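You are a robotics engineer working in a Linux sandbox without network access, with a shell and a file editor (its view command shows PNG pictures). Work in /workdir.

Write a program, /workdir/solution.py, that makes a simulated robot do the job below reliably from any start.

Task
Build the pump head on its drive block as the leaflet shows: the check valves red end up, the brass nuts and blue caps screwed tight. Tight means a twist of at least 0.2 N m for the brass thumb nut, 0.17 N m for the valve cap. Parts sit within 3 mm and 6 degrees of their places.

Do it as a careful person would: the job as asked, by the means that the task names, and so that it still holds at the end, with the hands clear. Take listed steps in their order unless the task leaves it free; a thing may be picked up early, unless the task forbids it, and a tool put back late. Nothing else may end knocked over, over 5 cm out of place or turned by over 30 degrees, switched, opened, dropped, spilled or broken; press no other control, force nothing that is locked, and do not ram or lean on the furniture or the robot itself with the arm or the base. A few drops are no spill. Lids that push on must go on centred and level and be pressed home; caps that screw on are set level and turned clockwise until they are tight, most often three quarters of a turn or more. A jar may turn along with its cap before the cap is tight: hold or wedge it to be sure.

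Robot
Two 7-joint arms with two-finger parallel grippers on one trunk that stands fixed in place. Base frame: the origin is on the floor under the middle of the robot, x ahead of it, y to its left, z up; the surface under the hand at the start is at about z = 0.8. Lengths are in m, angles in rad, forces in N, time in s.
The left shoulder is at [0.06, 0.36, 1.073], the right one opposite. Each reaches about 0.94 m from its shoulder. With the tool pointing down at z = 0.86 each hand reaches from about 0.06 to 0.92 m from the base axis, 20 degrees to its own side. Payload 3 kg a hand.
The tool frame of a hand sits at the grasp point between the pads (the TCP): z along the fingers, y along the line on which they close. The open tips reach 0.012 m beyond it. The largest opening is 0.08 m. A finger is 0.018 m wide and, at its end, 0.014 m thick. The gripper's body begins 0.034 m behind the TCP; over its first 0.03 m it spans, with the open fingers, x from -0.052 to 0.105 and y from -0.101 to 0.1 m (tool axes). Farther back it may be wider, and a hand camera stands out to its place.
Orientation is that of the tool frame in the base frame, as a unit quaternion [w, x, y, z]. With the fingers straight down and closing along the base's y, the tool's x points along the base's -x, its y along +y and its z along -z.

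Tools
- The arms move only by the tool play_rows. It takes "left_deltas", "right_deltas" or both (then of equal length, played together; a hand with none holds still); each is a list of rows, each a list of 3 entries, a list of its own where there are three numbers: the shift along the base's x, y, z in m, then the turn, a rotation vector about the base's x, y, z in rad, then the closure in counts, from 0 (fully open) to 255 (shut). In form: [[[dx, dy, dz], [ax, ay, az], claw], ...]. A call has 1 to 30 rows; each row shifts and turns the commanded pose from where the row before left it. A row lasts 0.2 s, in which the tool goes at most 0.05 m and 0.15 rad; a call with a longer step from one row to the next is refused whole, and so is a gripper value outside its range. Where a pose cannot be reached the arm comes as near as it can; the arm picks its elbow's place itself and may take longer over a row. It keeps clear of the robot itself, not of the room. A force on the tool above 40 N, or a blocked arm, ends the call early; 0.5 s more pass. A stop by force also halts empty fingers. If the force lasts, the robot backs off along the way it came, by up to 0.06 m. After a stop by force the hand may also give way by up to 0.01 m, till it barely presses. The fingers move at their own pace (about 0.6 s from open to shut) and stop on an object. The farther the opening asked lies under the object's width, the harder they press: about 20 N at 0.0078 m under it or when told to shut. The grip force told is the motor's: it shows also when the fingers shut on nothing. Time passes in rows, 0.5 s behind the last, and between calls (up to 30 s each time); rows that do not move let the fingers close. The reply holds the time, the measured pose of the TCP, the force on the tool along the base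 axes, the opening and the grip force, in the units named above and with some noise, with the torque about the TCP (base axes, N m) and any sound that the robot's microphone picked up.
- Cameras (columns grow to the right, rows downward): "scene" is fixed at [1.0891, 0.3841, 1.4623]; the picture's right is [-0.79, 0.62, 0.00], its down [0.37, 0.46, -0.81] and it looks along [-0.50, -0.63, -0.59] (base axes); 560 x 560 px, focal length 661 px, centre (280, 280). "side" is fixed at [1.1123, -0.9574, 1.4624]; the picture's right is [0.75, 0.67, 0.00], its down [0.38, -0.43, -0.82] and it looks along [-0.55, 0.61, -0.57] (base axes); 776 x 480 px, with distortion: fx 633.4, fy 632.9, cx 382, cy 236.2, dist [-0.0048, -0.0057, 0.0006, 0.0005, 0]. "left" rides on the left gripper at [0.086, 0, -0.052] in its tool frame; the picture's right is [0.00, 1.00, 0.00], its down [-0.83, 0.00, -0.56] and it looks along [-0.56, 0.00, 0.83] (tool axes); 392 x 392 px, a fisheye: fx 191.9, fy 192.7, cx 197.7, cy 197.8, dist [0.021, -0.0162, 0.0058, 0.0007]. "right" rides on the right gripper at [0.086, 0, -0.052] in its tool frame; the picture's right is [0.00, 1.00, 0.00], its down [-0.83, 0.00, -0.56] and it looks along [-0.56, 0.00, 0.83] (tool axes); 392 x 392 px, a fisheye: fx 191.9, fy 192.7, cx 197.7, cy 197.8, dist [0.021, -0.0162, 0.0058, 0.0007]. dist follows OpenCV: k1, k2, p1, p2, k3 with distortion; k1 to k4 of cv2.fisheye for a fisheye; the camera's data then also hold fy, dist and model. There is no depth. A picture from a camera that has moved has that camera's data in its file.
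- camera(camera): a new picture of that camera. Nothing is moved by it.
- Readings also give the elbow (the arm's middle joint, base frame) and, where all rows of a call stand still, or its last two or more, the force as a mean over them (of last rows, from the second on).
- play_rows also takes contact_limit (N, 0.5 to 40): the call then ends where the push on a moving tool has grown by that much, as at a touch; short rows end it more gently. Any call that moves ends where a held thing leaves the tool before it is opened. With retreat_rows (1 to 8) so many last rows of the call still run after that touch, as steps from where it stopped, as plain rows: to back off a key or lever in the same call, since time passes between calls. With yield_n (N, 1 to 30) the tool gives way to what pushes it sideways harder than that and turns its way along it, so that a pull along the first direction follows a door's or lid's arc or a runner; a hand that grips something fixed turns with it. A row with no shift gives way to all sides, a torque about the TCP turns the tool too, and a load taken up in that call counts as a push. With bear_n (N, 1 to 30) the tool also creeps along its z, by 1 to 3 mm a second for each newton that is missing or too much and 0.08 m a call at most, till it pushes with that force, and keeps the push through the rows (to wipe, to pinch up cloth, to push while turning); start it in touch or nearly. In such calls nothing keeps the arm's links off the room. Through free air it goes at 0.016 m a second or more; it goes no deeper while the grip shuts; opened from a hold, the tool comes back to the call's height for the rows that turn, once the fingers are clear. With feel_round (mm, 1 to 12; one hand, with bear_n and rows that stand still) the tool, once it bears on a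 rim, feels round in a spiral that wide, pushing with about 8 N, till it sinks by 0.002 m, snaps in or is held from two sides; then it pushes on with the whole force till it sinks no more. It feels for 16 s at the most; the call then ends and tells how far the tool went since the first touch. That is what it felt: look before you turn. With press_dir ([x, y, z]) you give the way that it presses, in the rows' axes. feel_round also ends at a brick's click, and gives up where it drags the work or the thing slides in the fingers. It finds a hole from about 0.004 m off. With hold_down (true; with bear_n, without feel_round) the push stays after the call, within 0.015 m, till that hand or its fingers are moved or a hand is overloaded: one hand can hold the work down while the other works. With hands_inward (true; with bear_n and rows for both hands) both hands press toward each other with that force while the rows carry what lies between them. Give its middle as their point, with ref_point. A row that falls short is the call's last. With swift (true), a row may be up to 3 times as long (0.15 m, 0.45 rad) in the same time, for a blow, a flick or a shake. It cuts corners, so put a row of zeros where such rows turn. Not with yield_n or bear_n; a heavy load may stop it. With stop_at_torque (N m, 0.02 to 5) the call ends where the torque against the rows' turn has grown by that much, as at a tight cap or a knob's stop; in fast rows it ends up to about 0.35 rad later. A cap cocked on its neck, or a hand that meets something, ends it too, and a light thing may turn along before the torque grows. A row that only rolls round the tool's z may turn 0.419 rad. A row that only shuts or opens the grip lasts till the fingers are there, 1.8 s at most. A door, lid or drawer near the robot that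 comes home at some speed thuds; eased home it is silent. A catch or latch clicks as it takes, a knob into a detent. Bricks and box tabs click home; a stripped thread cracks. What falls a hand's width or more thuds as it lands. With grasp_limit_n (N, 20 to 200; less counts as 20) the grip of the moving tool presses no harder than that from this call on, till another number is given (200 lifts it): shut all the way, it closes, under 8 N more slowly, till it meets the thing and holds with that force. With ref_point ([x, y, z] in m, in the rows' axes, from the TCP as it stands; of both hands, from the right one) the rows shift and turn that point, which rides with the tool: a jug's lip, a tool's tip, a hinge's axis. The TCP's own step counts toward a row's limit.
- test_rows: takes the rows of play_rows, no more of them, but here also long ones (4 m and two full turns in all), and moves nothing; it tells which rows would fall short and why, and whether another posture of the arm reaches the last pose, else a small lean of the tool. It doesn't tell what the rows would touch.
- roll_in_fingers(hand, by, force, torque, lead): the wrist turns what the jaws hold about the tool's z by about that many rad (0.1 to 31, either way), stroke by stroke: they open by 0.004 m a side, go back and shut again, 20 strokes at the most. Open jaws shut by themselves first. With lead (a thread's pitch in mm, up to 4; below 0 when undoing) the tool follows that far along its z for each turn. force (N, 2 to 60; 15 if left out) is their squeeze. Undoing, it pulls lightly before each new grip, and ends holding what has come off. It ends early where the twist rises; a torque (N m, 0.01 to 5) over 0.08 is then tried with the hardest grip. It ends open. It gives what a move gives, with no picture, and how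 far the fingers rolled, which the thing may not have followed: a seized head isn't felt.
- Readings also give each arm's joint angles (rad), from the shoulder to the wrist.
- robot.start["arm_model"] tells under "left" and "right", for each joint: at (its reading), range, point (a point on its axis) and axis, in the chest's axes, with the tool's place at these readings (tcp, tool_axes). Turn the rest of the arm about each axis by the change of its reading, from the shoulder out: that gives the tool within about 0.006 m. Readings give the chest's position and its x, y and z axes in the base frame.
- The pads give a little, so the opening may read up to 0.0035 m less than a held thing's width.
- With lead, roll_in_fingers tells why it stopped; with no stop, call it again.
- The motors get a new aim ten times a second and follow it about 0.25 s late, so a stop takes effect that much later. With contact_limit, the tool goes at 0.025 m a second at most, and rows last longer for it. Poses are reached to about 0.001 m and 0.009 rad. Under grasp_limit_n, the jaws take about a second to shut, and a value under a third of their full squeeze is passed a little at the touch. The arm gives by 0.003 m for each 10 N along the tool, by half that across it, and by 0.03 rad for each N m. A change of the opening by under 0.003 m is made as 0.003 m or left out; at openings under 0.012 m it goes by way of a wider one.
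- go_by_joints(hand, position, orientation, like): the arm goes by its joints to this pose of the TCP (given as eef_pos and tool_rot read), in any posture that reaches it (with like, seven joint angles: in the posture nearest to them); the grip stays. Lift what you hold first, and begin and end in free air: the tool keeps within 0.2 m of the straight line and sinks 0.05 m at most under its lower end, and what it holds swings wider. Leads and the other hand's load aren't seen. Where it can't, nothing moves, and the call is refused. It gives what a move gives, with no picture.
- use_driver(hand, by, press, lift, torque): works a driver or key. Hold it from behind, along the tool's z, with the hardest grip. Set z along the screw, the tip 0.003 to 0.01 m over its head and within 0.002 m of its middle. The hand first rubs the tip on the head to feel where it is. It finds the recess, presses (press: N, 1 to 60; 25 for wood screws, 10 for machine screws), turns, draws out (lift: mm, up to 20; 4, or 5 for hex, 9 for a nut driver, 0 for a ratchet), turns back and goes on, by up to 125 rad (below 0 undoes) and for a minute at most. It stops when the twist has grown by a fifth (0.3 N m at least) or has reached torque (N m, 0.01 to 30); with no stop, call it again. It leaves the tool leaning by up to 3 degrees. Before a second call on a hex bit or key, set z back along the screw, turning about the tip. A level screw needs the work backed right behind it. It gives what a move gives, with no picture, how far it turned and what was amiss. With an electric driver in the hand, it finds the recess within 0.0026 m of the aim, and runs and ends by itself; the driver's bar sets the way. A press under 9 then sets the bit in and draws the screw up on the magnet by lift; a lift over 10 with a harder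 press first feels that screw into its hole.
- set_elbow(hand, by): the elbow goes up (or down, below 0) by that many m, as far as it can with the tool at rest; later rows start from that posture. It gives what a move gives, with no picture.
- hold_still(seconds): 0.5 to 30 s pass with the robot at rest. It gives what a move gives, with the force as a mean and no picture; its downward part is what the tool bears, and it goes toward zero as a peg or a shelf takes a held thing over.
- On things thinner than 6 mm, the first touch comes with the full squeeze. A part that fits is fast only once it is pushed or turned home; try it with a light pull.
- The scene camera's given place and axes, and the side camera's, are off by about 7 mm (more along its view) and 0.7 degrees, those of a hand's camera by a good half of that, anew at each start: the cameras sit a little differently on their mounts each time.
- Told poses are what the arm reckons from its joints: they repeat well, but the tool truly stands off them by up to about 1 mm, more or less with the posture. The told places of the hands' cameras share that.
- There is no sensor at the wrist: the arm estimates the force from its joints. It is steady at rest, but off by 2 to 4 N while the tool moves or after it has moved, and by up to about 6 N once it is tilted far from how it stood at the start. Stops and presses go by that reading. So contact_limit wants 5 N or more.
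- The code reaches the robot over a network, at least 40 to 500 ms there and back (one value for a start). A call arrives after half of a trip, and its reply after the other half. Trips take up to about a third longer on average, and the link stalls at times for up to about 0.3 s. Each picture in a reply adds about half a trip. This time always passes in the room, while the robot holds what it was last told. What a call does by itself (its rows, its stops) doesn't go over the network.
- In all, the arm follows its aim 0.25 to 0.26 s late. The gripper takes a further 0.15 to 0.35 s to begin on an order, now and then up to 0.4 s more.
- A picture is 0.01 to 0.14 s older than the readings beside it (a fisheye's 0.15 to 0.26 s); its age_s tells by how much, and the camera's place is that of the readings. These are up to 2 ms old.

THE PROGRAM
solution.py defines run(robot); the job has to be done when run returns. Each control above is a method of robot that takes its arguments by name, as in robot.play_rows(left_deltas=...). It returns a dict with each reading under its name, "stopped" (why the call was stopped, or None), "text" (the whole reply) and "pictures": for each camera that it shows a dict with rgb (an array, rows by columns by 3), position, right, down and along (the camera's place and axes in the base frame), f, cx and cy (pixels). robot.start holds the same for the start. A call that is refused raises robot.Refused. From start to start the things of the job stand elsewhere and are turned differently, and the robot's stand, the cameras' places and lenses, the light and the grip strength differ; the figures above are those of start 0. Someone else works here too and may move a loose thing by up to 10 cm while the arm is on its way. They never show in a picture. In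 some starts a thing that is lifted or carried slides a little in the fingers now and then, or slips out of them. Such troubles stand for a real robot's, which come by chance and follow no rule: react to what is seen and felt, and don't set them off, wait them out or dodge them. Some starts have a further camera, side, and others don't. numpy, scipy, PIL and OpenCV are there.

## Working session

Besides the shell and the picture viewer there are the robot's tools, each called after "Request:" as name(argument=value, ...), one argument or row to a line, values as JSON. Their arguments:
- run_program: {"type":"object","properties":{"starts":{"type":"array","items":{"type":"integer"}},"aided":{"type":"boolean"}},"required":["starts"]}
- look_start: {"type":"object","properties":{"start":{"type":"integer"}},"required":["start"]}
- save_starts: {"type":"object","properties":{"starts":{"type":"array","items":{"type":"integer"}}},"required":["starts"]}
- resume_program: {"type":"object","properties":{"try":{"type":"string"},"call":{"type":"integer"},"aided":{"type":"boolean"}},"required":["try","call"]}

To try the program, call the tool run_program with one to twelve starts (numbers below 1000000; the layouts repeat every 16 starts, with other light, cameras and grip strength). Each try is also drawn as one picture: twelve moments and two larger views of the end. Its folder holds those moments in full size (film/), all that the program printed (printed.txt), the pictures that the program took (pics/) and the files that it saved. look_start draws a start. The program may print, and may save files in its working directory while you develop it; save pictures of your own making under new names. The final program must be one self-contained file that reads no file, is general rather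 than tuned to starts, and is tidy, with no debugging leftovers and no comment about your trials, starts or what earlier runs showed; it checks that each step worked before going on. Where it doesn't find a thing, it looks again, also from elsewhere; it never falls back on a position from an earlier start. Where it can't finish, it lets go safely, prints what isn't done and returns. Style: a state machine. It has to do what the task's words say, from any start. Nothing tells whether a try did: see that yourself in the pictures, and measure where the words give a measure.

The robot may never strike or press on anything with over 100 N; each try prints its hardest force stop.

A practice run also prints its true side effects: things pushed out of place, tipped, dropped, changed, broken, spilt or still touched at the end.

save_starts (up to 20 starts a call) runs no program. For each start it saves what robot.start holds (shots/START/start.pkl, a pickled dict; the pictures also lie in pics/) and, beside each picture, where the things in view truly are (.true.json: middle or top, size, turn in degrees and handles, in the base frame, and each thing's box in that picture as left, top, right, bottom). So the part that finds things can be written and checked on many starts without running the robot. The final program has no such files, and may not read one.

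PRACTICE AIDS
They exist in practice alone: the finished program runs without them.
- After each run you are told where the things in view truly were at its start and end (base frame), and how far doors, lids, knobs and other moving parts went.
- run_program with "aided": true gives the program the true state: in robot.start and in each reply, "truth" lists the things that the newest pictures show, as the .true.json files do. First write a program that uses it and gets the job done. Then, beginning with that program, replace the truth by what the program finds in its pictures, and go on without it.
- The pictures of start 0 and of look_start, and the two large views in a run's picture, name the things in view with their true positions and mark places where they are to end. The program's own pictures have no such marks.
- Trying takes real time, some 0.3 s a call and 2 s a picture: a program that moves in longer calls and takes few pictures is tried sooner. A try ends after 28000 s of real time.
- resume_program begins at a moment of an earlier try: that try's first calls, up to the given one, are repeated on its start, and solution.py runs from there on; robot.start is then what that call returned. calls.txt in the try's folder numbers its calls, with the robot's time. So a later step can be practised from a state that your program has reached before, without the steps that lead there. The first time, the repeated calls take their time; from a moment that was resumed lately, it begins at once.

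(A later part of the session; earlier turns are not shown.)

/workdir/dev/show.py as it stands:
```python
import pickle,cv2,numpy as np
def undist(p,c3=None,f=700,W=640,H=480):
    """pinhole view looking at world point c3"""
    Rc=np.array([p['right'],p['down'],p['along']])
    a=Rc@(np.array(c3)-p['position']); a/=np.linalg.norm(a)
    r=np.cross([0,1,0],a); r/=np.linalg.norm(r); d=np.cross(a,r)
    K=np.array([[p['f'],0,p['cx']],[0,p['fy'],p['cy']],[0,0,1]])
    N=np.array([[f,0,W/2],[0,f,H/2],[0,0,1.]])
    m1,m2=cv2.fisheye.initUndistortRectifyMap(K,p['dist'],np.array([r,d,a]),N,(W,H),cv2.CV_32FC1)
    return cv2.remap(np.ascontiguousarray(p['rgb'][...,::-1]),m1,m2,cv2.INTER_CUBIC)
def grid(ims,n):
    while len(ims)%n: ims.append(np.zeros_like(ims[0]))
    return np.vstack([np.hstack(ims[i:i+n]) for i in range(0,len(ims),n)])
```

```bash
cd /workdir; sed -n 331,600p src/60_job.py; cat dev/rec.py
```

```text
        cloud = self.scene.cloud(part)
        views = self.views_about(raised(drag_way(arm, part, cloud)[0], 0.06))
        if not self.scene.measure(part, views):
            return self.lose(part)
        first, *way = drag_way(arm, part, cloud)
        arm.open_to(0)
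        arm.travel(raised(first, 0.015), self.obstacles())
        arm.press(12)
        sunk = arm.stance[2] - first[2]
        note("drag", first, way[-1], sunk, arm.push)
        arm.play([raised(stance, sunk) for stance in way for _ in range(2)])
        note("dragged", arm.push)
        arm.rise(0.04)
        part.pose = nudged(part.pose, (way[-1] - first)[:3])
        self.lost_at = part.middle
        self.tries += 2
        return self.search

    # States: making way for the elbow

    def leaflet_offset(self):
        if self.leaflet_home is None:
            return 0.0
        return norm((self.scene.leaflet.pose - self.leaflet_home)[:2, 3])

    def locate_leaflet(self):
        leaflet = self.scene.leaflet
        inward = -math.copysign(1, leaflet.middle[1])
        views = [view for x, y, z in ((0.08, 0.2, -0.1), (0.08, 0.05, -0.1), (0.0, 0.2, 0.0))
                 for view in self.look_at(leaflet.middle + (x, inward * y, z), distance=0.33)]
        note("views", views)
        leaflet.pose = find_leaflet(views, around(leaflet.middle, 0.35)).pose

    def slide_leaflet(self, offset):
        """Pinches the leaflet's inner edge, and slides it along the bench to an offset from home."""
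        leaflet = self.scene.leaflet
        self.use(self.nearest_arm(leaflet.middle))
        arm = self.arm
        arm.open_wide(self.obstacles())
        self.locate_leaflet()
        if self.leaflet_home is None:
            self.leaflet_home = leaflet.pose
        first, *way = leaflet_way(arm, leaflet, self.leaflet_home, offset, self.scene.cloud(leaflet))
        arm.open_to(PINCH_OPENING)
        arm.travel(backed(first, 0.05), self.obstacles())
        if arm.feel_toward(first, 0.005) < 0.004:
            arm.open_to(0)
            hold = inverse(arm.pose) @ leaflet.pose
            note("pinch", first, arm.opening, arm.reading("force"))
            stop = arm.play(way, contact_limit=14)
            note("slid", stop, arm.opening, arm.reading("force"))
            leaflet.pose = arm.pose @ hold
            arm.open_to(PINCH_OPENING)
        arm.glide(arm.line_to(backed(arm.stance, 0.05), 0.01))
        self.locate_leaflet()
        note("leaflet at", leaflet, self.leaflet_offset())

    def move_leaflet(self):
        """Slides the leaflet aside, for the elbow can't stretch over it."""
        self.slide_leaflet(ASIDE)
        self.tries += 1
        return self.plan

    def return_leaflet(self):
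        """Slides the leaflet back to where it stood."""
        self.slide_leaflet(0.0)
        self.tries += 2
        return self.choose

    # States: fitting a part

    def carry(self):
        """Brings the part over its place, and measures the place from there."""
        self.turn = next(self.ways_to_fit(self.arm.hold, 0.0), None)
        if self.turn is None:
            raise Trouble("the hand has no room at the block")
        height = max(OVERHEAD, self.fitting.entry + 0.022)
        views = self.views_about(self.holding_at(self.place_at(height, self.turn)))
        return self.insert if self.measure_place(views) else self.lose(self.scene.block)

    def measure_place(self, views):
        """Refines the poses of the block and of the part that the present one sits on."""
        if not self.scene.measure(self.scene.block, views):
            return False
        if self.base().fitted:
            self.scene.measure(self.base(), views, ON_BLOCK)
        return True

    def insert(self):
        """Lowers the part onto its place; where it catches on a rim, it feels for the hole."""
        arm, fitting = self.arm, self.fitting
        over, home = (self.holding_at(self.place_at(height, self.turn))
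                      for height in (fitting.entry + 0.004, fitting.stop))
        if arm.feel_toward(over, 0.005) > 0.004:
            raise Trouble("something is in the way over the block")
        arm.settle(over)
        view = self.look()
        note("over", self.scene.block, view)
        arm.feel_toward(home, 0.003)
        note("insert", self.foot_height(), arm.push)
        for attempt in range(4):
            if self.foot_height() < fitting.stop + 0.0018 and (attempt or not fitting.pitch):
                break
            if attempt == 3:
                raise Trouble(f"the {self.part.shape.name} does not go in")
            arm.feel_round()
            note("felt", self.foot_height(), arm.push)
        self.look()
        self.twists = 0
        return self.screw if fitting.pitch else self.let_go

    def screw(self):
        """Turns the part down its thread, stroke by stroke, and half a turn against its seat."""
        arm, fitting, part = self.arm, self.fitting, self.part
        opening, gripped = fitting.width + 0.007, arm.held is part
        arm.held, part.fitted = None, True
        x, y, z = arm.pose[:3, 3] if gripped else apply(part.pose, (0, 0, fitting.grip))
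        lowest = self.place_at(fitting.seat)[2, 3] + fitting.grip
        drop = fitting.stop - fitting.seat if gripped else max(0.0, z - lowest)
        to_turn = math.tau * (drop / fitting.pitch + 0.6)
        low, high = clear_sector(arm, stance_at((x, y, z), arm.stance[3]), drop, self.scene.cloud(part), opening)
        note("sector", low, high, x, y, z)
        if high - low < 0.4:
            raise Trouble(f"the hand has no room to turn the {part.shape.name}")
        while to_turn > 0:
            if not gripped:
                arm.open_to(opening)
                arm.roll_to(stance_at((x, y, z), high))
                arm.open_to(0)
                if abs(arm.opening - fitting.width) > 0.0035:
                    raise Trouble(f"the {part.shape.name} is not on its thread")
            angle = np.clip(-arm.turn_to(low), 0, max(to_turn, 0.5))
            sink = np.clip(z - lowest, 0, fitting.pitch * angle / math.tau)
            arm.roll_by(-angle, -sink)
            gripped, z, to_turn = False, z - sink, to_turn - angle
            note("stroke", arm.push)
        part.pose = upright(x, y, lowest - fitting.grip)
        arm.open_to(opening)
        return self.tighten

    def bear_on_top(self, yaw, force):
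        """Presses the finger tips on the part's top.  Returns how far it stands over its seat."""
        arm, fitting = self.arm, self.fitting
        top = top_of(fitting.shape.painted, self.place_at(fitting.seat)) + TIPS
        over = stance_at((*self.part.pose[:2, 3], top + fitting.stop - fitting.seat + 0.002), yaw)
        arm.rise(max(0.0, over[2] - arm.stance[2]))
        arm.roll_to(over)
        arm.open_to(fitting.tips)
        arm.settle(over)
        arm.press(force)
        return arm.pose[2, 3] - top

    def tighten(self):
        """Twists the part tight under the finger tips, which pass on more than the pads do."""
        arm, fitting = self.arm, self.fitting
        low, high = clear_sector(arm, arm.stance, 0.0, self.scene.cloud(self.part), fitting.width + 0.007)
        proud = self.bear_on_top(high, 26)
        end = max(low, high - 1.4)
        felt = arm.roll_by(arm.turn_to(end), step=0.07, stop_at_torque=fitting.twist + 0.03)
        note("twist", proud, arm.push, felt)
        if felt:
            arm.press(26)
            arm.roll_by(arm.turn_to(end), step=0.07)
        note("twisted", arm.push)
        arm.rise(0.02)
        self.twists += 1
        self.part.pose = nudged(self.part.pose, proud * UP)
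        self.part.tight = felt and proud < 0.0015
        if self.part.tight or self.twists == MOST_TWISTS:
            return self.inspect
        return self.screw

    def let_go(self):
        self.arm.release(self.fitting.width + 0.009)
        self.part.pose, self.part.fitted = self.place_at(self.fitting.seat, self.turn), True
        if self.fitting.tips:
            return self.push_home
        self.arm.rise(0.03)
        return self.inspect

    def push_home(self):
        """Presses both plugs of the link into the caps."""
        proud = self.bear_on_top(self.arm.stance[3], 15)
        note("push", proud, self.arm.push)
        for force in (22, 29, 35):
            self.arm.press(force)
            note("push", self.arm.pose[2, 3], self.arm.push)
        self.arm.rise(0.04)
        return self.inspect

    def inspect(self):
        """Checks by sight that the part sits at its place."""
        self.use(self.builder)
        arm, fitting, part = self.arm, self.fitting, self.part
        arm.open_wide(self.obstacles())
        over = self.place_at(fitting.seat + fitting.grip + 0.05)[:3, 3]
        views = self.views_about(stance_at(over, arm.stance[3]))
        if not self.measure_place(views):
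            return self.lose(self.scene.block)
        part.pose = seat = self.place_at(fitting.seat, self.turn)
        if not self.scene.measure(part, views, SEATED):
            part.fitted = False
            return self.lose(part)
        note("seated", (part.pose - seat)[:3, 3])
        if fitting.pitch and not part.tight and self.twists < MOST_TWISTS:
            return self.screw
        self.steps.pop(0)
        self.part, self.tries = None, 0
        return self.choose

    # States: trouble, and the end

    def recover(self):
        """Gets the hand clear after a setback, puts down what it holds, and looks again."""
        for arm in self.arms:
            arm.aim = arm.pose
        if self.builder is None:
            return self.survey
        arm = self.arm
        if arm.held and arm.grips:
            self.spot = self.find_spot(arm, arm.stance)
            if self.spot is None:
                raise Trouble(f"there is no room to put the {arm.held.shape.name} down")
            return self.set_down
        self.back_off()
        if self.part is None:
            return self.sweep
        self.lost_at = self.part.middle
        return self.search

    def back_off(self):
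        """Lets go of what the fingers grip, and lifts the hand."""
        arm = self.arm
        arm.held = None
        if arm.grips:
            arm.open_to(arm.opening + 0.009)
        arm.rise(arm.lifted(arm.stance, min(arm.stance[2] + 0.05, HIGH))[2] - arm.stance[2])

    def finish(self):
        """Takes the hands away, and tells what is not done."""
        arm = self.arm = self.arm or self.arms[0]
        try:
            if arm.held and arm.grips:
                arm.feel_toward(raised(arm.stance, BENCH - arm.lowest_point(arm.stance)))
            self.back_off()
            self.park(arm)
        except (Trouble, self.robot.Refused) as trouble:
            print(f"finish: {trouble}")
        for fitting, _ in self.steps:
            print(f"not done: a {fitting.shape.name} is not fitted")
        for thing in self.scene.all_of(NUT) + self.scene.all_of(CAP):
            if thing.fitted and not thing.tight:
                print(f"not done: a {thing.shape.name} was not felt to be tight")
        if not self.steps:
            print("all parts are fitted")


def run(robot):
    Job(robot).run()


import pickle, traceback, time as _time
np.set_printoptions(precision=4, suppress=True, linewidth=160)
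REC, CALLS, LOG = [], [], []
_look, _call = Arm.look, Arm.call
def _rec_call(self, control, **arguments):
    reply = _call(self, control, **arguments)
    CALLS.append(dict(side=self.side, control=control, args=arguments, aim=self.aim.copy(), pose=self.pose,
                      held=(self.held.shape.name, self.hold.copy()) if self.held else None,
                      reply={k: v for k, v in reply.items() if k not in ('pictures',)}, tag=getattr(Arm, 'tag', '')))
    if control == 'camera':
        picture = dict(reply["pictures"][self.side])
        picture['rgb'] = cv2.imencode('.png', np.ascontiguousarray(picture['rgb']), [cv2.IMWRITE_PNG_COMPRESSION, 1])[1]
        REC.append(dict(side=self.side, picture=picture, tool=self.pose, opening=self.opening, tag=getattr(Arm, 'tag', ''),
                    truth=reply.get('truth'), mount=self.mount.error.copy(), time=self.readings['time_s'], call=len(CALLS),
                    held=(self.held.shape.name, self.hold.copy()) if self.held else None,
                    q=self.reading('joint angles'), elbow=self.reading('elbow')))
    return reply
def _rec_look(self, *a, **k):
    view = _look(self, *a, **k); view.index = len(REC) - 1
    return view
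Arm.look, Arm.call = _rec_look, _rec_call
def save_rec():
    for i in range(0, len(REC), 80): pickle.dump(REC[i:i + 80], open(f'rec{i // 80}.pkl', 'wb'))
    pickle.dump(CALLS, open('calls.pkl', 'wb')); open('log.txt', 'w').write('\n'.join(LOG) + '\n')

SHAPES = {'pump drive block': BLOCK, 'wash plate': PLATE, 'pump head': HEAD, 'piston': PISTON, 'piston seal': SEAL, 'check valve': VALVE,
          'link capillary': LINK, 'brass thumb nut': NUT, 'valve cap': CAP, 'leaflet': LEAFLET, 'piston holder': PISTON_HOLDER, 'check valve holder': VALVE_HOLDER}
def true_things(lists):
    out = {}
    for L in lists:
        for t in L or []:
            if t['name'] in SHAPES:
                out[(t['name'], round(t['centre'][0], 2), round(t['centre'][1], 2))] = Thing(SHAPES[t['name']], upright(*t['centre'][:2], t['foot_top_z'][0], math.radians(t['yaw'])))
    return list(out.values())

def _truth_of(thing):
    T = [t for t in (CALLS[-1]['reply'].get('truth') or [] if CALLS else []) if SHAPES.get(t['name']) is thing.shape]
    if not T: return ''
    t = min(T, key=lambda t: norm(np.subtract(t['centre'], thing.middle)))
    return f"<true {((np.subtract(t['centre'], thing.middle)) * 1e3).round(1)} z{t['foot_top_z'][0]} yaw{t['yaw']:.0f} tilt{t['tilt']}>"
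def _fmt(x):
    if isinstance(x, Thing): return f"{x.shape.name}@{x.pose[:3, 3]}/{math.degrees(yaw_of(x.pose)):.1f}"
    if isinstance(x, Shape): return x.name
    if isinstance(x, View): return f"#{x.index}"
    if isinstance(x, Find): return f"{x.merit:.2f}{x.thing.middle[:2].round(3)}"
    if isinstance(x, list): return '[' + ' '.join(map(_fmt, x[:6])) + ']'
    if isinstance(x, float): return f'{x:.4f}'
    return str(x)
JOB = [None]
def log(*a): LOG.append(f"{len(CALLS):4d} " + ' '.join(map(_fmt, a)))
def note(kind, *a):
    j = JOB[0]
    if kind == 'measure':
        thing, found, merit, views = a
        log('  measure', thing.shape, ((found.pose - thing.pose)[:3, 3] * 1e3).round(1), f'merit {merit:.2f}', views[-4:], _truth_of(found))
    elif kind == 'hold':
        kept, views = a
        log('  hold', ((kept.pose - j.arm.hold)[:3, 3] * 1e3).round(2), f'sup {support(kept, views):.2f}', f'w {j.arm.opening}', views, _truth_of(j.part))
    elif kind == 'slide':
        merit, slid, kept, views = a
        log('    slide', f'{merit:.2f}', ((slid.middle - kept.middle) * 1e3).round(1), np.degrees(turn_between(kept.pose, slid.pose)).round(1))
    elif kind in ('between', 'over'):
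        log('  ' + kind, f'sup {support(a[0], [a[1]], j.scene.things):.2f}', a[1], _truth_of(a[0]))
    elif kind == 'calibrate':
        log('  calibrate', *a, [(m.error * 1e3).round(1) for m in {v.mount for v in a[2]}], _truth_of(a[1]))
    else: log('  ' + kind, *a, _truth_of(j.part) if j.part else '')
_print = print
def print(*a, **k): log('!!', *a); _print(len(CALLS), *a, **k)
def _wrap(name):
    f = getattr(Job, name)
    def g(self):
        Arm.tag = name; JOB[0] = self
        extra = ''
        if name in ('approach', 'set_down') and self.grasp: extra = f"{self.grasp.arm.side} {self.grasp.stance.round(3)} spot {None if self.spot is None else self.spot[:2, 3].round(3)}"
        log(name.upper(), f"t{self.arms[0].readings['time_s']:.0f}", self.part or '', extra)
        return f(self)
    g.__name__ = name; setattr(Job, name, g)
for _n in STATES if 'STATES' in globals() else [n for n in 'survey calibrate sweep search plan approach pick set_down drag carry insert screw tighten let_go push_home inspect recover finish move_leaflet return_leaflet review stand_up'.split() if hasattr(Job, n)]: _wrap(_n)
_run = run
def run(robot):
    try:
        _run(robot)
    finally:
        save_rec()
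```

View /workdir/start0/pics/000_scene.png

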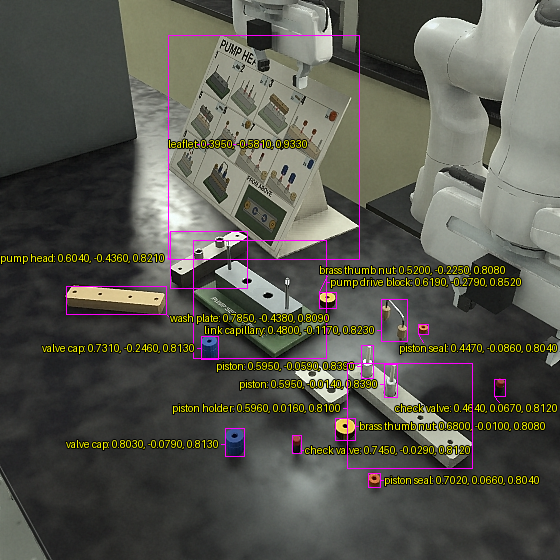

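```bash
cd /workdir; cat dev/data.py dev/h1.py dev/calls.py; ls runs/024_start15 runs/024_start0; du -sh runs/024*; ls old
```

```text
import sys,pickle,glob,json,cv2,numpy as np,math
sys.path.insert(0,'/workdir/dev')
from lib import *
from show import grid
np.set_printoptions(precision=4,suppress=True,linewidth=170)
SHAPES = {'pump drive block': BLOCK, 'wash plate': PLATE, 'pump head': HEAD, 'piston': PISTON, 'piston seal': SEAL, 'check valve': VALVE,
          'link capillary': LINK, 'brass thumb nut': NUT, 'valve cap': CAP, 'leaflet': LEAFLET, 'piston holder': PISTON_HOLDER, 'check valve holder': VALVE_HOLDER}
def true_things(lists):
    out = {}
    for L in lists:
        for t in L or []:
            if t['name'] in SHAPES:
                out[(t['name'], round(t['centre'][0], 2), round(t['centre'][1], 2))] = Thing(SHAPES[t['name']], upright(*t['centre'][:2], t['foot_top_z'][0], math.radians(t['yaw'])))
    return list(out.values())
def records(folder):
    R=[r for f in sorted(glob.glob(folder+'/rec*.pkl')) for r in pickle.load(open(f,'rb'))]
    return R
def view_of(r,mount=None):
    p=dict(r['picture'])
    if p['rgb'].ndim<3: p['rgb']=cv2.imdecode(p['rgb'],cv2.IMREAD_COLOR)
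    if mount is None: mount=Mount(); mount.correct(r['mount'])
    v=View(p,mount,r['tool'],r['opening']); v.tag=r['tag']; v.side=r['side']; v.rec=r; return v
def load(folder):
    R=records(folder); M={'left':Mount(),'right':Mount()}
    V=[]
    for i,r in enumerate(R):
        v=view_of(r,M[r['side']]); v.index=i; V.append(v)
    return V,true_things([r['truth'] for r in R]),M
def bgr(v): return np.clip(v.rgb[...,::-1],0,255).astype(np.uint8).copy()
def draw(v,things,k=1,col=(0,0,255),im=None):
    if im is None: im=cv2.resize(bgr(v),None,fx=k,fy=k,interpolation=cv2.INTER_CUBIC)
    for t in things:
        P=apply(t.pose,t.shape.outline(apply(inverse(t.pose),v.eye))[0]); P=P[v.shows(P)]
        for u in (v.project(P)+.5)*k-.5: cv2.circle(im,(int(round(u[0]*4)),int(round(u[1]*4))),2,col,-1,shift=2)
    return im
def crop(v,things,centre,half=50,k=4,**kw):
    u=v.project(centre); x,y=[int(np.clip(c-half,0,392-2*half)) for c in u]
    return draw(v,things,k,**kw)[y*k:(y+2*half)*k,x*k:(x+2*half)*k]
def calibrated(folder):
    V,T,M=load(folder); B=[t for t in T if t.shape is BLOCK][0]
    for side in M:
        b=Thing(BLOCK,B.pose.copy()); vs=[v for v in V if v.side==side and v.tag=='cal']; others=[t for t in T if t is not B]
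        fit([b],vs,reach=9,blockers=others,calibrate=True); fit([b],vs,reach=3,blockers=others,calibrate=True)
    return V,T,M
FOLDERS=[f[:-8] for f in sorted(glob.glob('/workdir/runs/00[789]_start*/rec.pkl'))]
import sys; sys.path.insert(0,'/workdir/dev')
from data import *
R=records(sys.argv[1]); NAMES={s.name:s for s in SHAPES.values()}
ims=[]; seen={}
for i,r in enumerate(R):
    if r['held']:
        name,hold=r['held']; seen[name]=seen.get(name,0)+1
        if seen[name] not in ((1,2,4,5,6) if name!='check valve' else (3,4,6,7,8)): continue
        v=view_of(r).in_hand(); t=Thing(NAMES[name],hold)
        half=70 if name in('wash plate','pump head') else 45
        im=crop(v,[t] if seen[name] in (1,3) else [],t.middle,half,4); im=cv2.resize(im,(270,270),interpolation=cv2.INTER_AREA)
        cv2.putText(im,f"{i} {r['tag']}",(3,14),0,.5,(0,255,255)); ims.append(im)
while len(ims)%5: ims.append(ims[0]*0)
cv2.imwrite('/workdir/v/a.png',np.vstack([np.hstack(ims[i:i+5]) for i in range(0,len(ims),5)]))
import sys; sys.path.insert(0,'/workdir/dev')
from data import *
np.set_printoptions(precision=3,suppress=True,linewidth=200)
C=pickle.load(open(sys.argv[1]+'/calls.pkl','rb')); a,b=int(sys.argv[2]),int(sys.argv[3]) if len(sys.argv)>3 else None
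for i,c in list(enumerate(C))[a:b]:
    r=c['reply']; s=c['side']
    if c['control']=='camera': print(i,'look',c['tag']); continue
    if s+'_force' not in r: print(i,c['control'],r['text'][:200]); continue
    rows=c['args'].get(s+'_deltas',[])
    print(i,c['control'][:4],s[0],len(rows),{k:v for k,v in c['args'].items() if 'deltas' not in k and k!='hand'} or '',f"t{r['time_s']:.0f}",stance_of(c['pose']),'miss',((c['pose'][:3,3]-c['aim'][:3,3])*1e3).round(1),'F',r[s+'_force'],'w',r[s+'_grip_width'],'q',np.round(r[s+'_joint angles'],2) if len(sys.argv)>4 else '',(r['stopped'] or '')[:90])
runs/024_start0:
pics
printed.txt
solution.py

runs/024_start15:
calls.pkl
calls.txt
film
film.png
log.txt
pics
printed.txt
rec0.pkl
rec1.pkl
rec2.pkl
solution.py
12M	runs/024_start0
14M	runs/024_start1
11M	runs/024_start12
45M	runs/024_start13
111M	runs/024_start15
56M	runs/024_start2
56M	runs/024_start3
9.5M	runs/024_start4
32M	runs/024_start5
54M	runs/024_start6
53M	runs/024_start7
57M	runs/024_start9
src_a
```

```bash
cd /workdir; for s in 0 4 5 6 12; do echo "== $s"; ls runs/024_start$s; ls runs/024_start$s/pics | wc -l; tail -3 runs/024_start$s/printed.txt; done; echo; cat runs/024_start1/log.txt | head -30; python3 dev/calls.py runs/024_start1 20 60 q
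```

```text
== 0
pics
printed.txt
solution.py
92
== 4
pics
printed.txt
solution.py
80
== 5
pics
printed.txt
solution.py
280
194 the piston is not where it was
249 pick: something is in the way of the wash plate
358 drag: no hand can get at the piston seal
== 6
pics
printed.txt
solution.py
390
644 insert: the check valve has slid in the fingers
672 carry: the check valve has slid in the fingers
714 drag: no hand can get at the check valve
== 12
pics
printed.txt
solution.py
80

   0 SURVEY t0  
  21   calibrate 0.6632 drive block@[ 0.6662 -0.2973  0.8016]/112.8 [#0 #1 #2 #3 #4 #5] [[-0.9  8.5  5.9 -4.1  4.8 -3.2] [ 0.2 -1.9 -0.4  1.5 -2.8 -0.3]] <true [-1.1 -0.6 -2.1] z0.8 yaw-67 tilt0>
  21   leaflet [0.79[ 0.435 -0.411] 0.32[ 0.345 -0.53 ] 0.31[ 0.341 -0.661] 0.31[ 0.344 -0.573] 0.30[ 0.349 -0.445]] 
  21 CALIBRATE t44  
  33   calibrate 0.6530 drive block@[ 0.6657 -0.2975  0.8006]/112.9 [#8 #9 #10 #11 #12 #13] [[-1.5 -1.4  1.5  6.3  2.1 -0.3]] <true [-0.7 -0.4 -1.1] z0.8 yaw-67 tilt0>
  44 !! calibrate: the left arm did not get through (stopped in row 26 (left hand): the arm was blocked (forearm on something outside); the commanded pose is now the measured one)
  44 RECOVER t108  
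  44 SURVEY t108  
  45 !! survey: the left arm did not get through (out of reach)
  45 RECOVER t111  
  45 SURVEY t111  
  46 !! survey: the left arm did not get through (out of reach)
  46 RECOVER t112  
  46 SURVEY t112  
  47 !! survey: the left arm did not get through (out of reach)
  47 RECOVER t113  
  47 SURVEY t113  
  48 !! survey: the left arm did not get through (out of reach)
  48 RECOVER t114  
  48 SURVEY t114  
  49 !! survey: the left arm did not get through (out of reach)
  49 RECOVER t115  
  49 SURVEY t115  
  50 !! survey: the left arm did not get through (out of reach)
  50 RECOVER t117  
  50 SURVEY t117  
  51 !! survey: the left arm did not get through (out of reach)
  51 RECOVER t118  
  51 SURVEY t118  
  52 !! survey: the left arm did not get through (out of reach)
20 look survey
21 play r 27  t53 [ 0.667 -0.3    0.945 -1.466 -0.     0.   ] miss [ -52.5  267.3 -194.6] F [-0.2, -1.0, -1.4] w 0.0799 q [-0.2   0.34  0.31  1.96 -0.14  0.85 -1.48] 
22 look calibrate
23 play r 15  t58 [ 0.665 -0.298  0.945 -3.04  -0.002 -0.002] miss [-1.5  1.5  0.8] F [-1.1, 0.2, -0.2] w 0.0799 q [ 0.01  0.32  0.1   1.98 -0.04  0.84  0.03] 
24 look calibrate
25 play r 6  t61 [ 0.726 -0.292  0.941 -3.04   0.397 -0.   ] miss [62.2  5.4 -4. ] F [1.2, -0.7, -1.3] w 0.0799 q [ 0.05  0.79  0.08  1.18 -0.05  1.57  0.03] 
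26 look calibrate
27 play r 9  t64 [ 0.622 -0.302  0.968 -3.038 -0.297  0.001] miss [-103.2  -11.    28. ] F [-0.1, 1.9, -1.7] w 0.0799 q [ 0.    0.09  0.1   2.35 -0.03  0.4   0.02] 
28 look calibrate
29 play r 15  t68 [ 0.676 -0.385  0.941  1.673 -0.002 -0.004] miss [ 55.1 -82.5 -26.3] F [-0.3, -0.8, -1.2] w 0.0799 q [ 0.06  0.35 -0.1   1.95  0.05  0.84  1.4 ] 
30 look calibrate
31 play r 6  t71 [ 0.667 -0.295  0.945  1.673 -0.002 -0.004] miss [-8.  87.9  5.8] F [-0.3, -0.9, -0.3] w 0.0799 q [ 0.17  0.33 -0.07  1.97  0.03  0.84  1.56] 
32 look calibrate
33 play r 14  t76 [ 0.461 -0.551  1.181 -3.138 -0.004 -0.002] miss [-205.1 -256.3  236.2] F [0.2, -0.9, -0.2] w 0.0799 q [-0.04 -0.39 -0.34  2.17 -0.13  1.34 -0.33] 
34 play l 25  t82 [ 0.604 -0.279  0.948  2.84  -0.253 -0.004] miss [ 144.3 -828.6 -232.2] F [-1.9, 0.5, -0.2] w 0.0799 q [ 0.83  1.09  0.15  0.74 -0.31  1.12  0.69] 
35 look calibrate
36 play l 7  t85 [ 0.622 -0.251  0.948  2.313 -0.253 -0.004] miss [16.4 27.4 -0.8] F [-1.7, 0.0, 1.0] w 0.0799 q [ 0.66  0.98  0.3   0.98 -0.3   0.97  0.11] 
37 look calibrate
38 play l 30  t93 [ 0.608 -0.28   0.939 -0.308  0.398  0.005] miss [-15.3 -29.2  -9.6] F [-1.9, -0.4, 0.9] w 0.0799 q [ 0.62  1.05  0.52  0.97 -0.81  0.96 -2.22] 
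39 play l 2  t94 [ 0.608 -0.28   0.939 -0.308  0.398  0.005] miss [-1.3 -0.5  0.3] F [-1.9, -0.4, 1.0] w 0.0799 q [ 0.62  1.05  0.52  0.97 -0.81  0.96 -2.22] 
40 look calibrate
41 play l 27  t101 [ 0.633 -0.264  0.966  2.311 -0.299  0.002] miss [24.4 15.9 27.3] F [-0.1, 0.5, 1.2] w 0.0799 q [ 0.7   1.02  0.25  0.86 -0.25  0.98  0.08] 
42 look calibrate
43 play l 29  t108 [ 0.557 -0.296  0.954 -0.033  0.306 -0.019] miss [-77.5 -31.5 -11.6] F [-1.6, 1.0, 1.3] w 0.0799 q [ 0.72  1.02  0.5   0.92 -0.72  1.14 -1.96] stopped in row 26 (left hand): the arm was blocked (forearm on something outside); the com
44 play l 15  t111 [ 0.556 -0.294  1.081 -0.036  0.308 -0.017] miss [ -1.7   1.1 126.6] F [-1.3, 1.0, 0.7] w 0.0799 q [ 0.88  1.05  0.34  0.49 -0.54  1.44 -2.13] 
45 play l 6  t112 [ 0.554 -0.293  1.089 -0.036  0.308 -0.019] miss [-1.5  1.6  7.7] F [-0.9, -0.6, 1.5] w 0.0799 q [ 0.89  1.06  0.34  0.44 -0.55  1.47 -2.14] 
46 play l 6  t113 [ 0.554 -0.291  1.094 -0.036  0.308 -0.019] miss [-0.4  1.4  5.8] F [-0.7, -0.7, 1.6] w 0.0799 q [ 0.89  1.05  0.34  0.45 -0.54  1.48 -2.15] 
47 play l 6  t114 [ 0.553 -0.29   1.1   -0.036  0.308 -0.019] miss [-0.7  1.2  5.5] F [-0.5, -1.2, 0.9] w 0.0799 q [ 0.9   1.03  0.28  0.48 -0.48  1.47 -2.15] 
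48 play l 5  t115 [ 0.552 -0.289  1.106 -0.036  0.308 -0.019] miss [-1.5  0.9  6.4] F [-0.5, -1.1, 0.9] w 0.0799 q [ 0.91  1.03  0.26  0.46 -0.47  1.48 -2.16] 
49 play l 5  t117 [ 0.552 -0.289  1.109 -0.036  0.308 -0.019] miss [0.1 0.8 2.3] F [-0.4, -0.9, 1.2] w 0.0799 q [ 0.91  1.01  0.25  0.47 -0.45  1.48 -2.16] 
50 play l 5  t118 [ 0.551 -0.288  1.113 -0.035  0.308 -0.021] miss [-0.5  1.   4.5] F [-0.5, -0.7, 0.5] w 0.0799 q [ 0.93  0.98  0.17  0.52 -0.38  1.46 -2.17] 
51 play l 4  t119 [ 0.551 -0.286  1.12  -0.032  0.31  -0.025] miss [-0.5  1.6  6.7] F [-0.9, -0.2, 0.9] w 0.0799 q [ 0.93  1.01  0.17  0.44 -0.39  1.5  -2.18] 
52 play l 4  t120 [ 0.55  -0.285  1.123 -0.033  0.308 -0.025] miss [-0.8  1.4  2.8] F [-0.4, 0.2, 0.5] w 0.0799 q [ 0.93  0.98  0.15  0.49 -0.36  1.48 -2.18] 
53 play l 4  t121 [ 0.549 -0.284  1.128 -0.032  0.31  -0.027] miss [-0.7  0.9  5.6] F [-0.5, -0.7, -0.1] w 0.0799 q [ 0.94  0.99  0.15  0.46 -0.36  1.5  -2.18] 
54 play l 3  t124 [ 0.547 -0.282  1.14  -0.029  0.314 -0.034] miss [-2.   1.2 12.1] F [-1.6, -1.8, 0.0] w 0.0799 q [ 0.96  0.97  0.08  0.46 -0.3   1.5  -2.19] 
55 play l 3  t125 [ 0.547 -0.282  1.14  -0.029  0.314 -0.034] miss [-0.1  0.   0. ] F [-1.6, -1.7, 0.0] w 0.0799 q [ 0.96  0.97  0.08  0.46 -0.3   1.5  -2.19] 
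56 play l 3  t126 [ 0.547 -0.282  1.14  -0.029  0.314 -0.034] miss [0. 0. 0.] F [-1.5, -1.9, 0.0] w 0.0799 q [ 0.96  0.97  0.08  0.46 -0.3   1.5  -2.19] 
57 play l 3  t128 [ 0.547 -0.282  1.14  -0.029  0.314 -0.034] miss [0. 0. 0.] F [-1.6, -1.8, 0.0] w 0.0799 q [ 0.96  0.97  0.08  0.46 -0.3   1.5  -2.19] 
58 play l 3  t129 [ 0.547 -0.282  1.14  -0.029  0.314 -0.034] miss [0. 0. 0.] F [-1.5, -1.8, 0.0] w 0.0799 q [ 0.96  0.97  0.08  0.46 -0.3   1.5  -2.19] 
59 play l 3  t130 [ 0.547 -0.282  1.14  -0.029  0.314 -0.034] miss [0. 0. 0.] F [-1.5, -1.8, 0.0] w 0.0799 q [ 0.96  0.97  0.08  0.46 -0.3   1.5  -2.19] 
```

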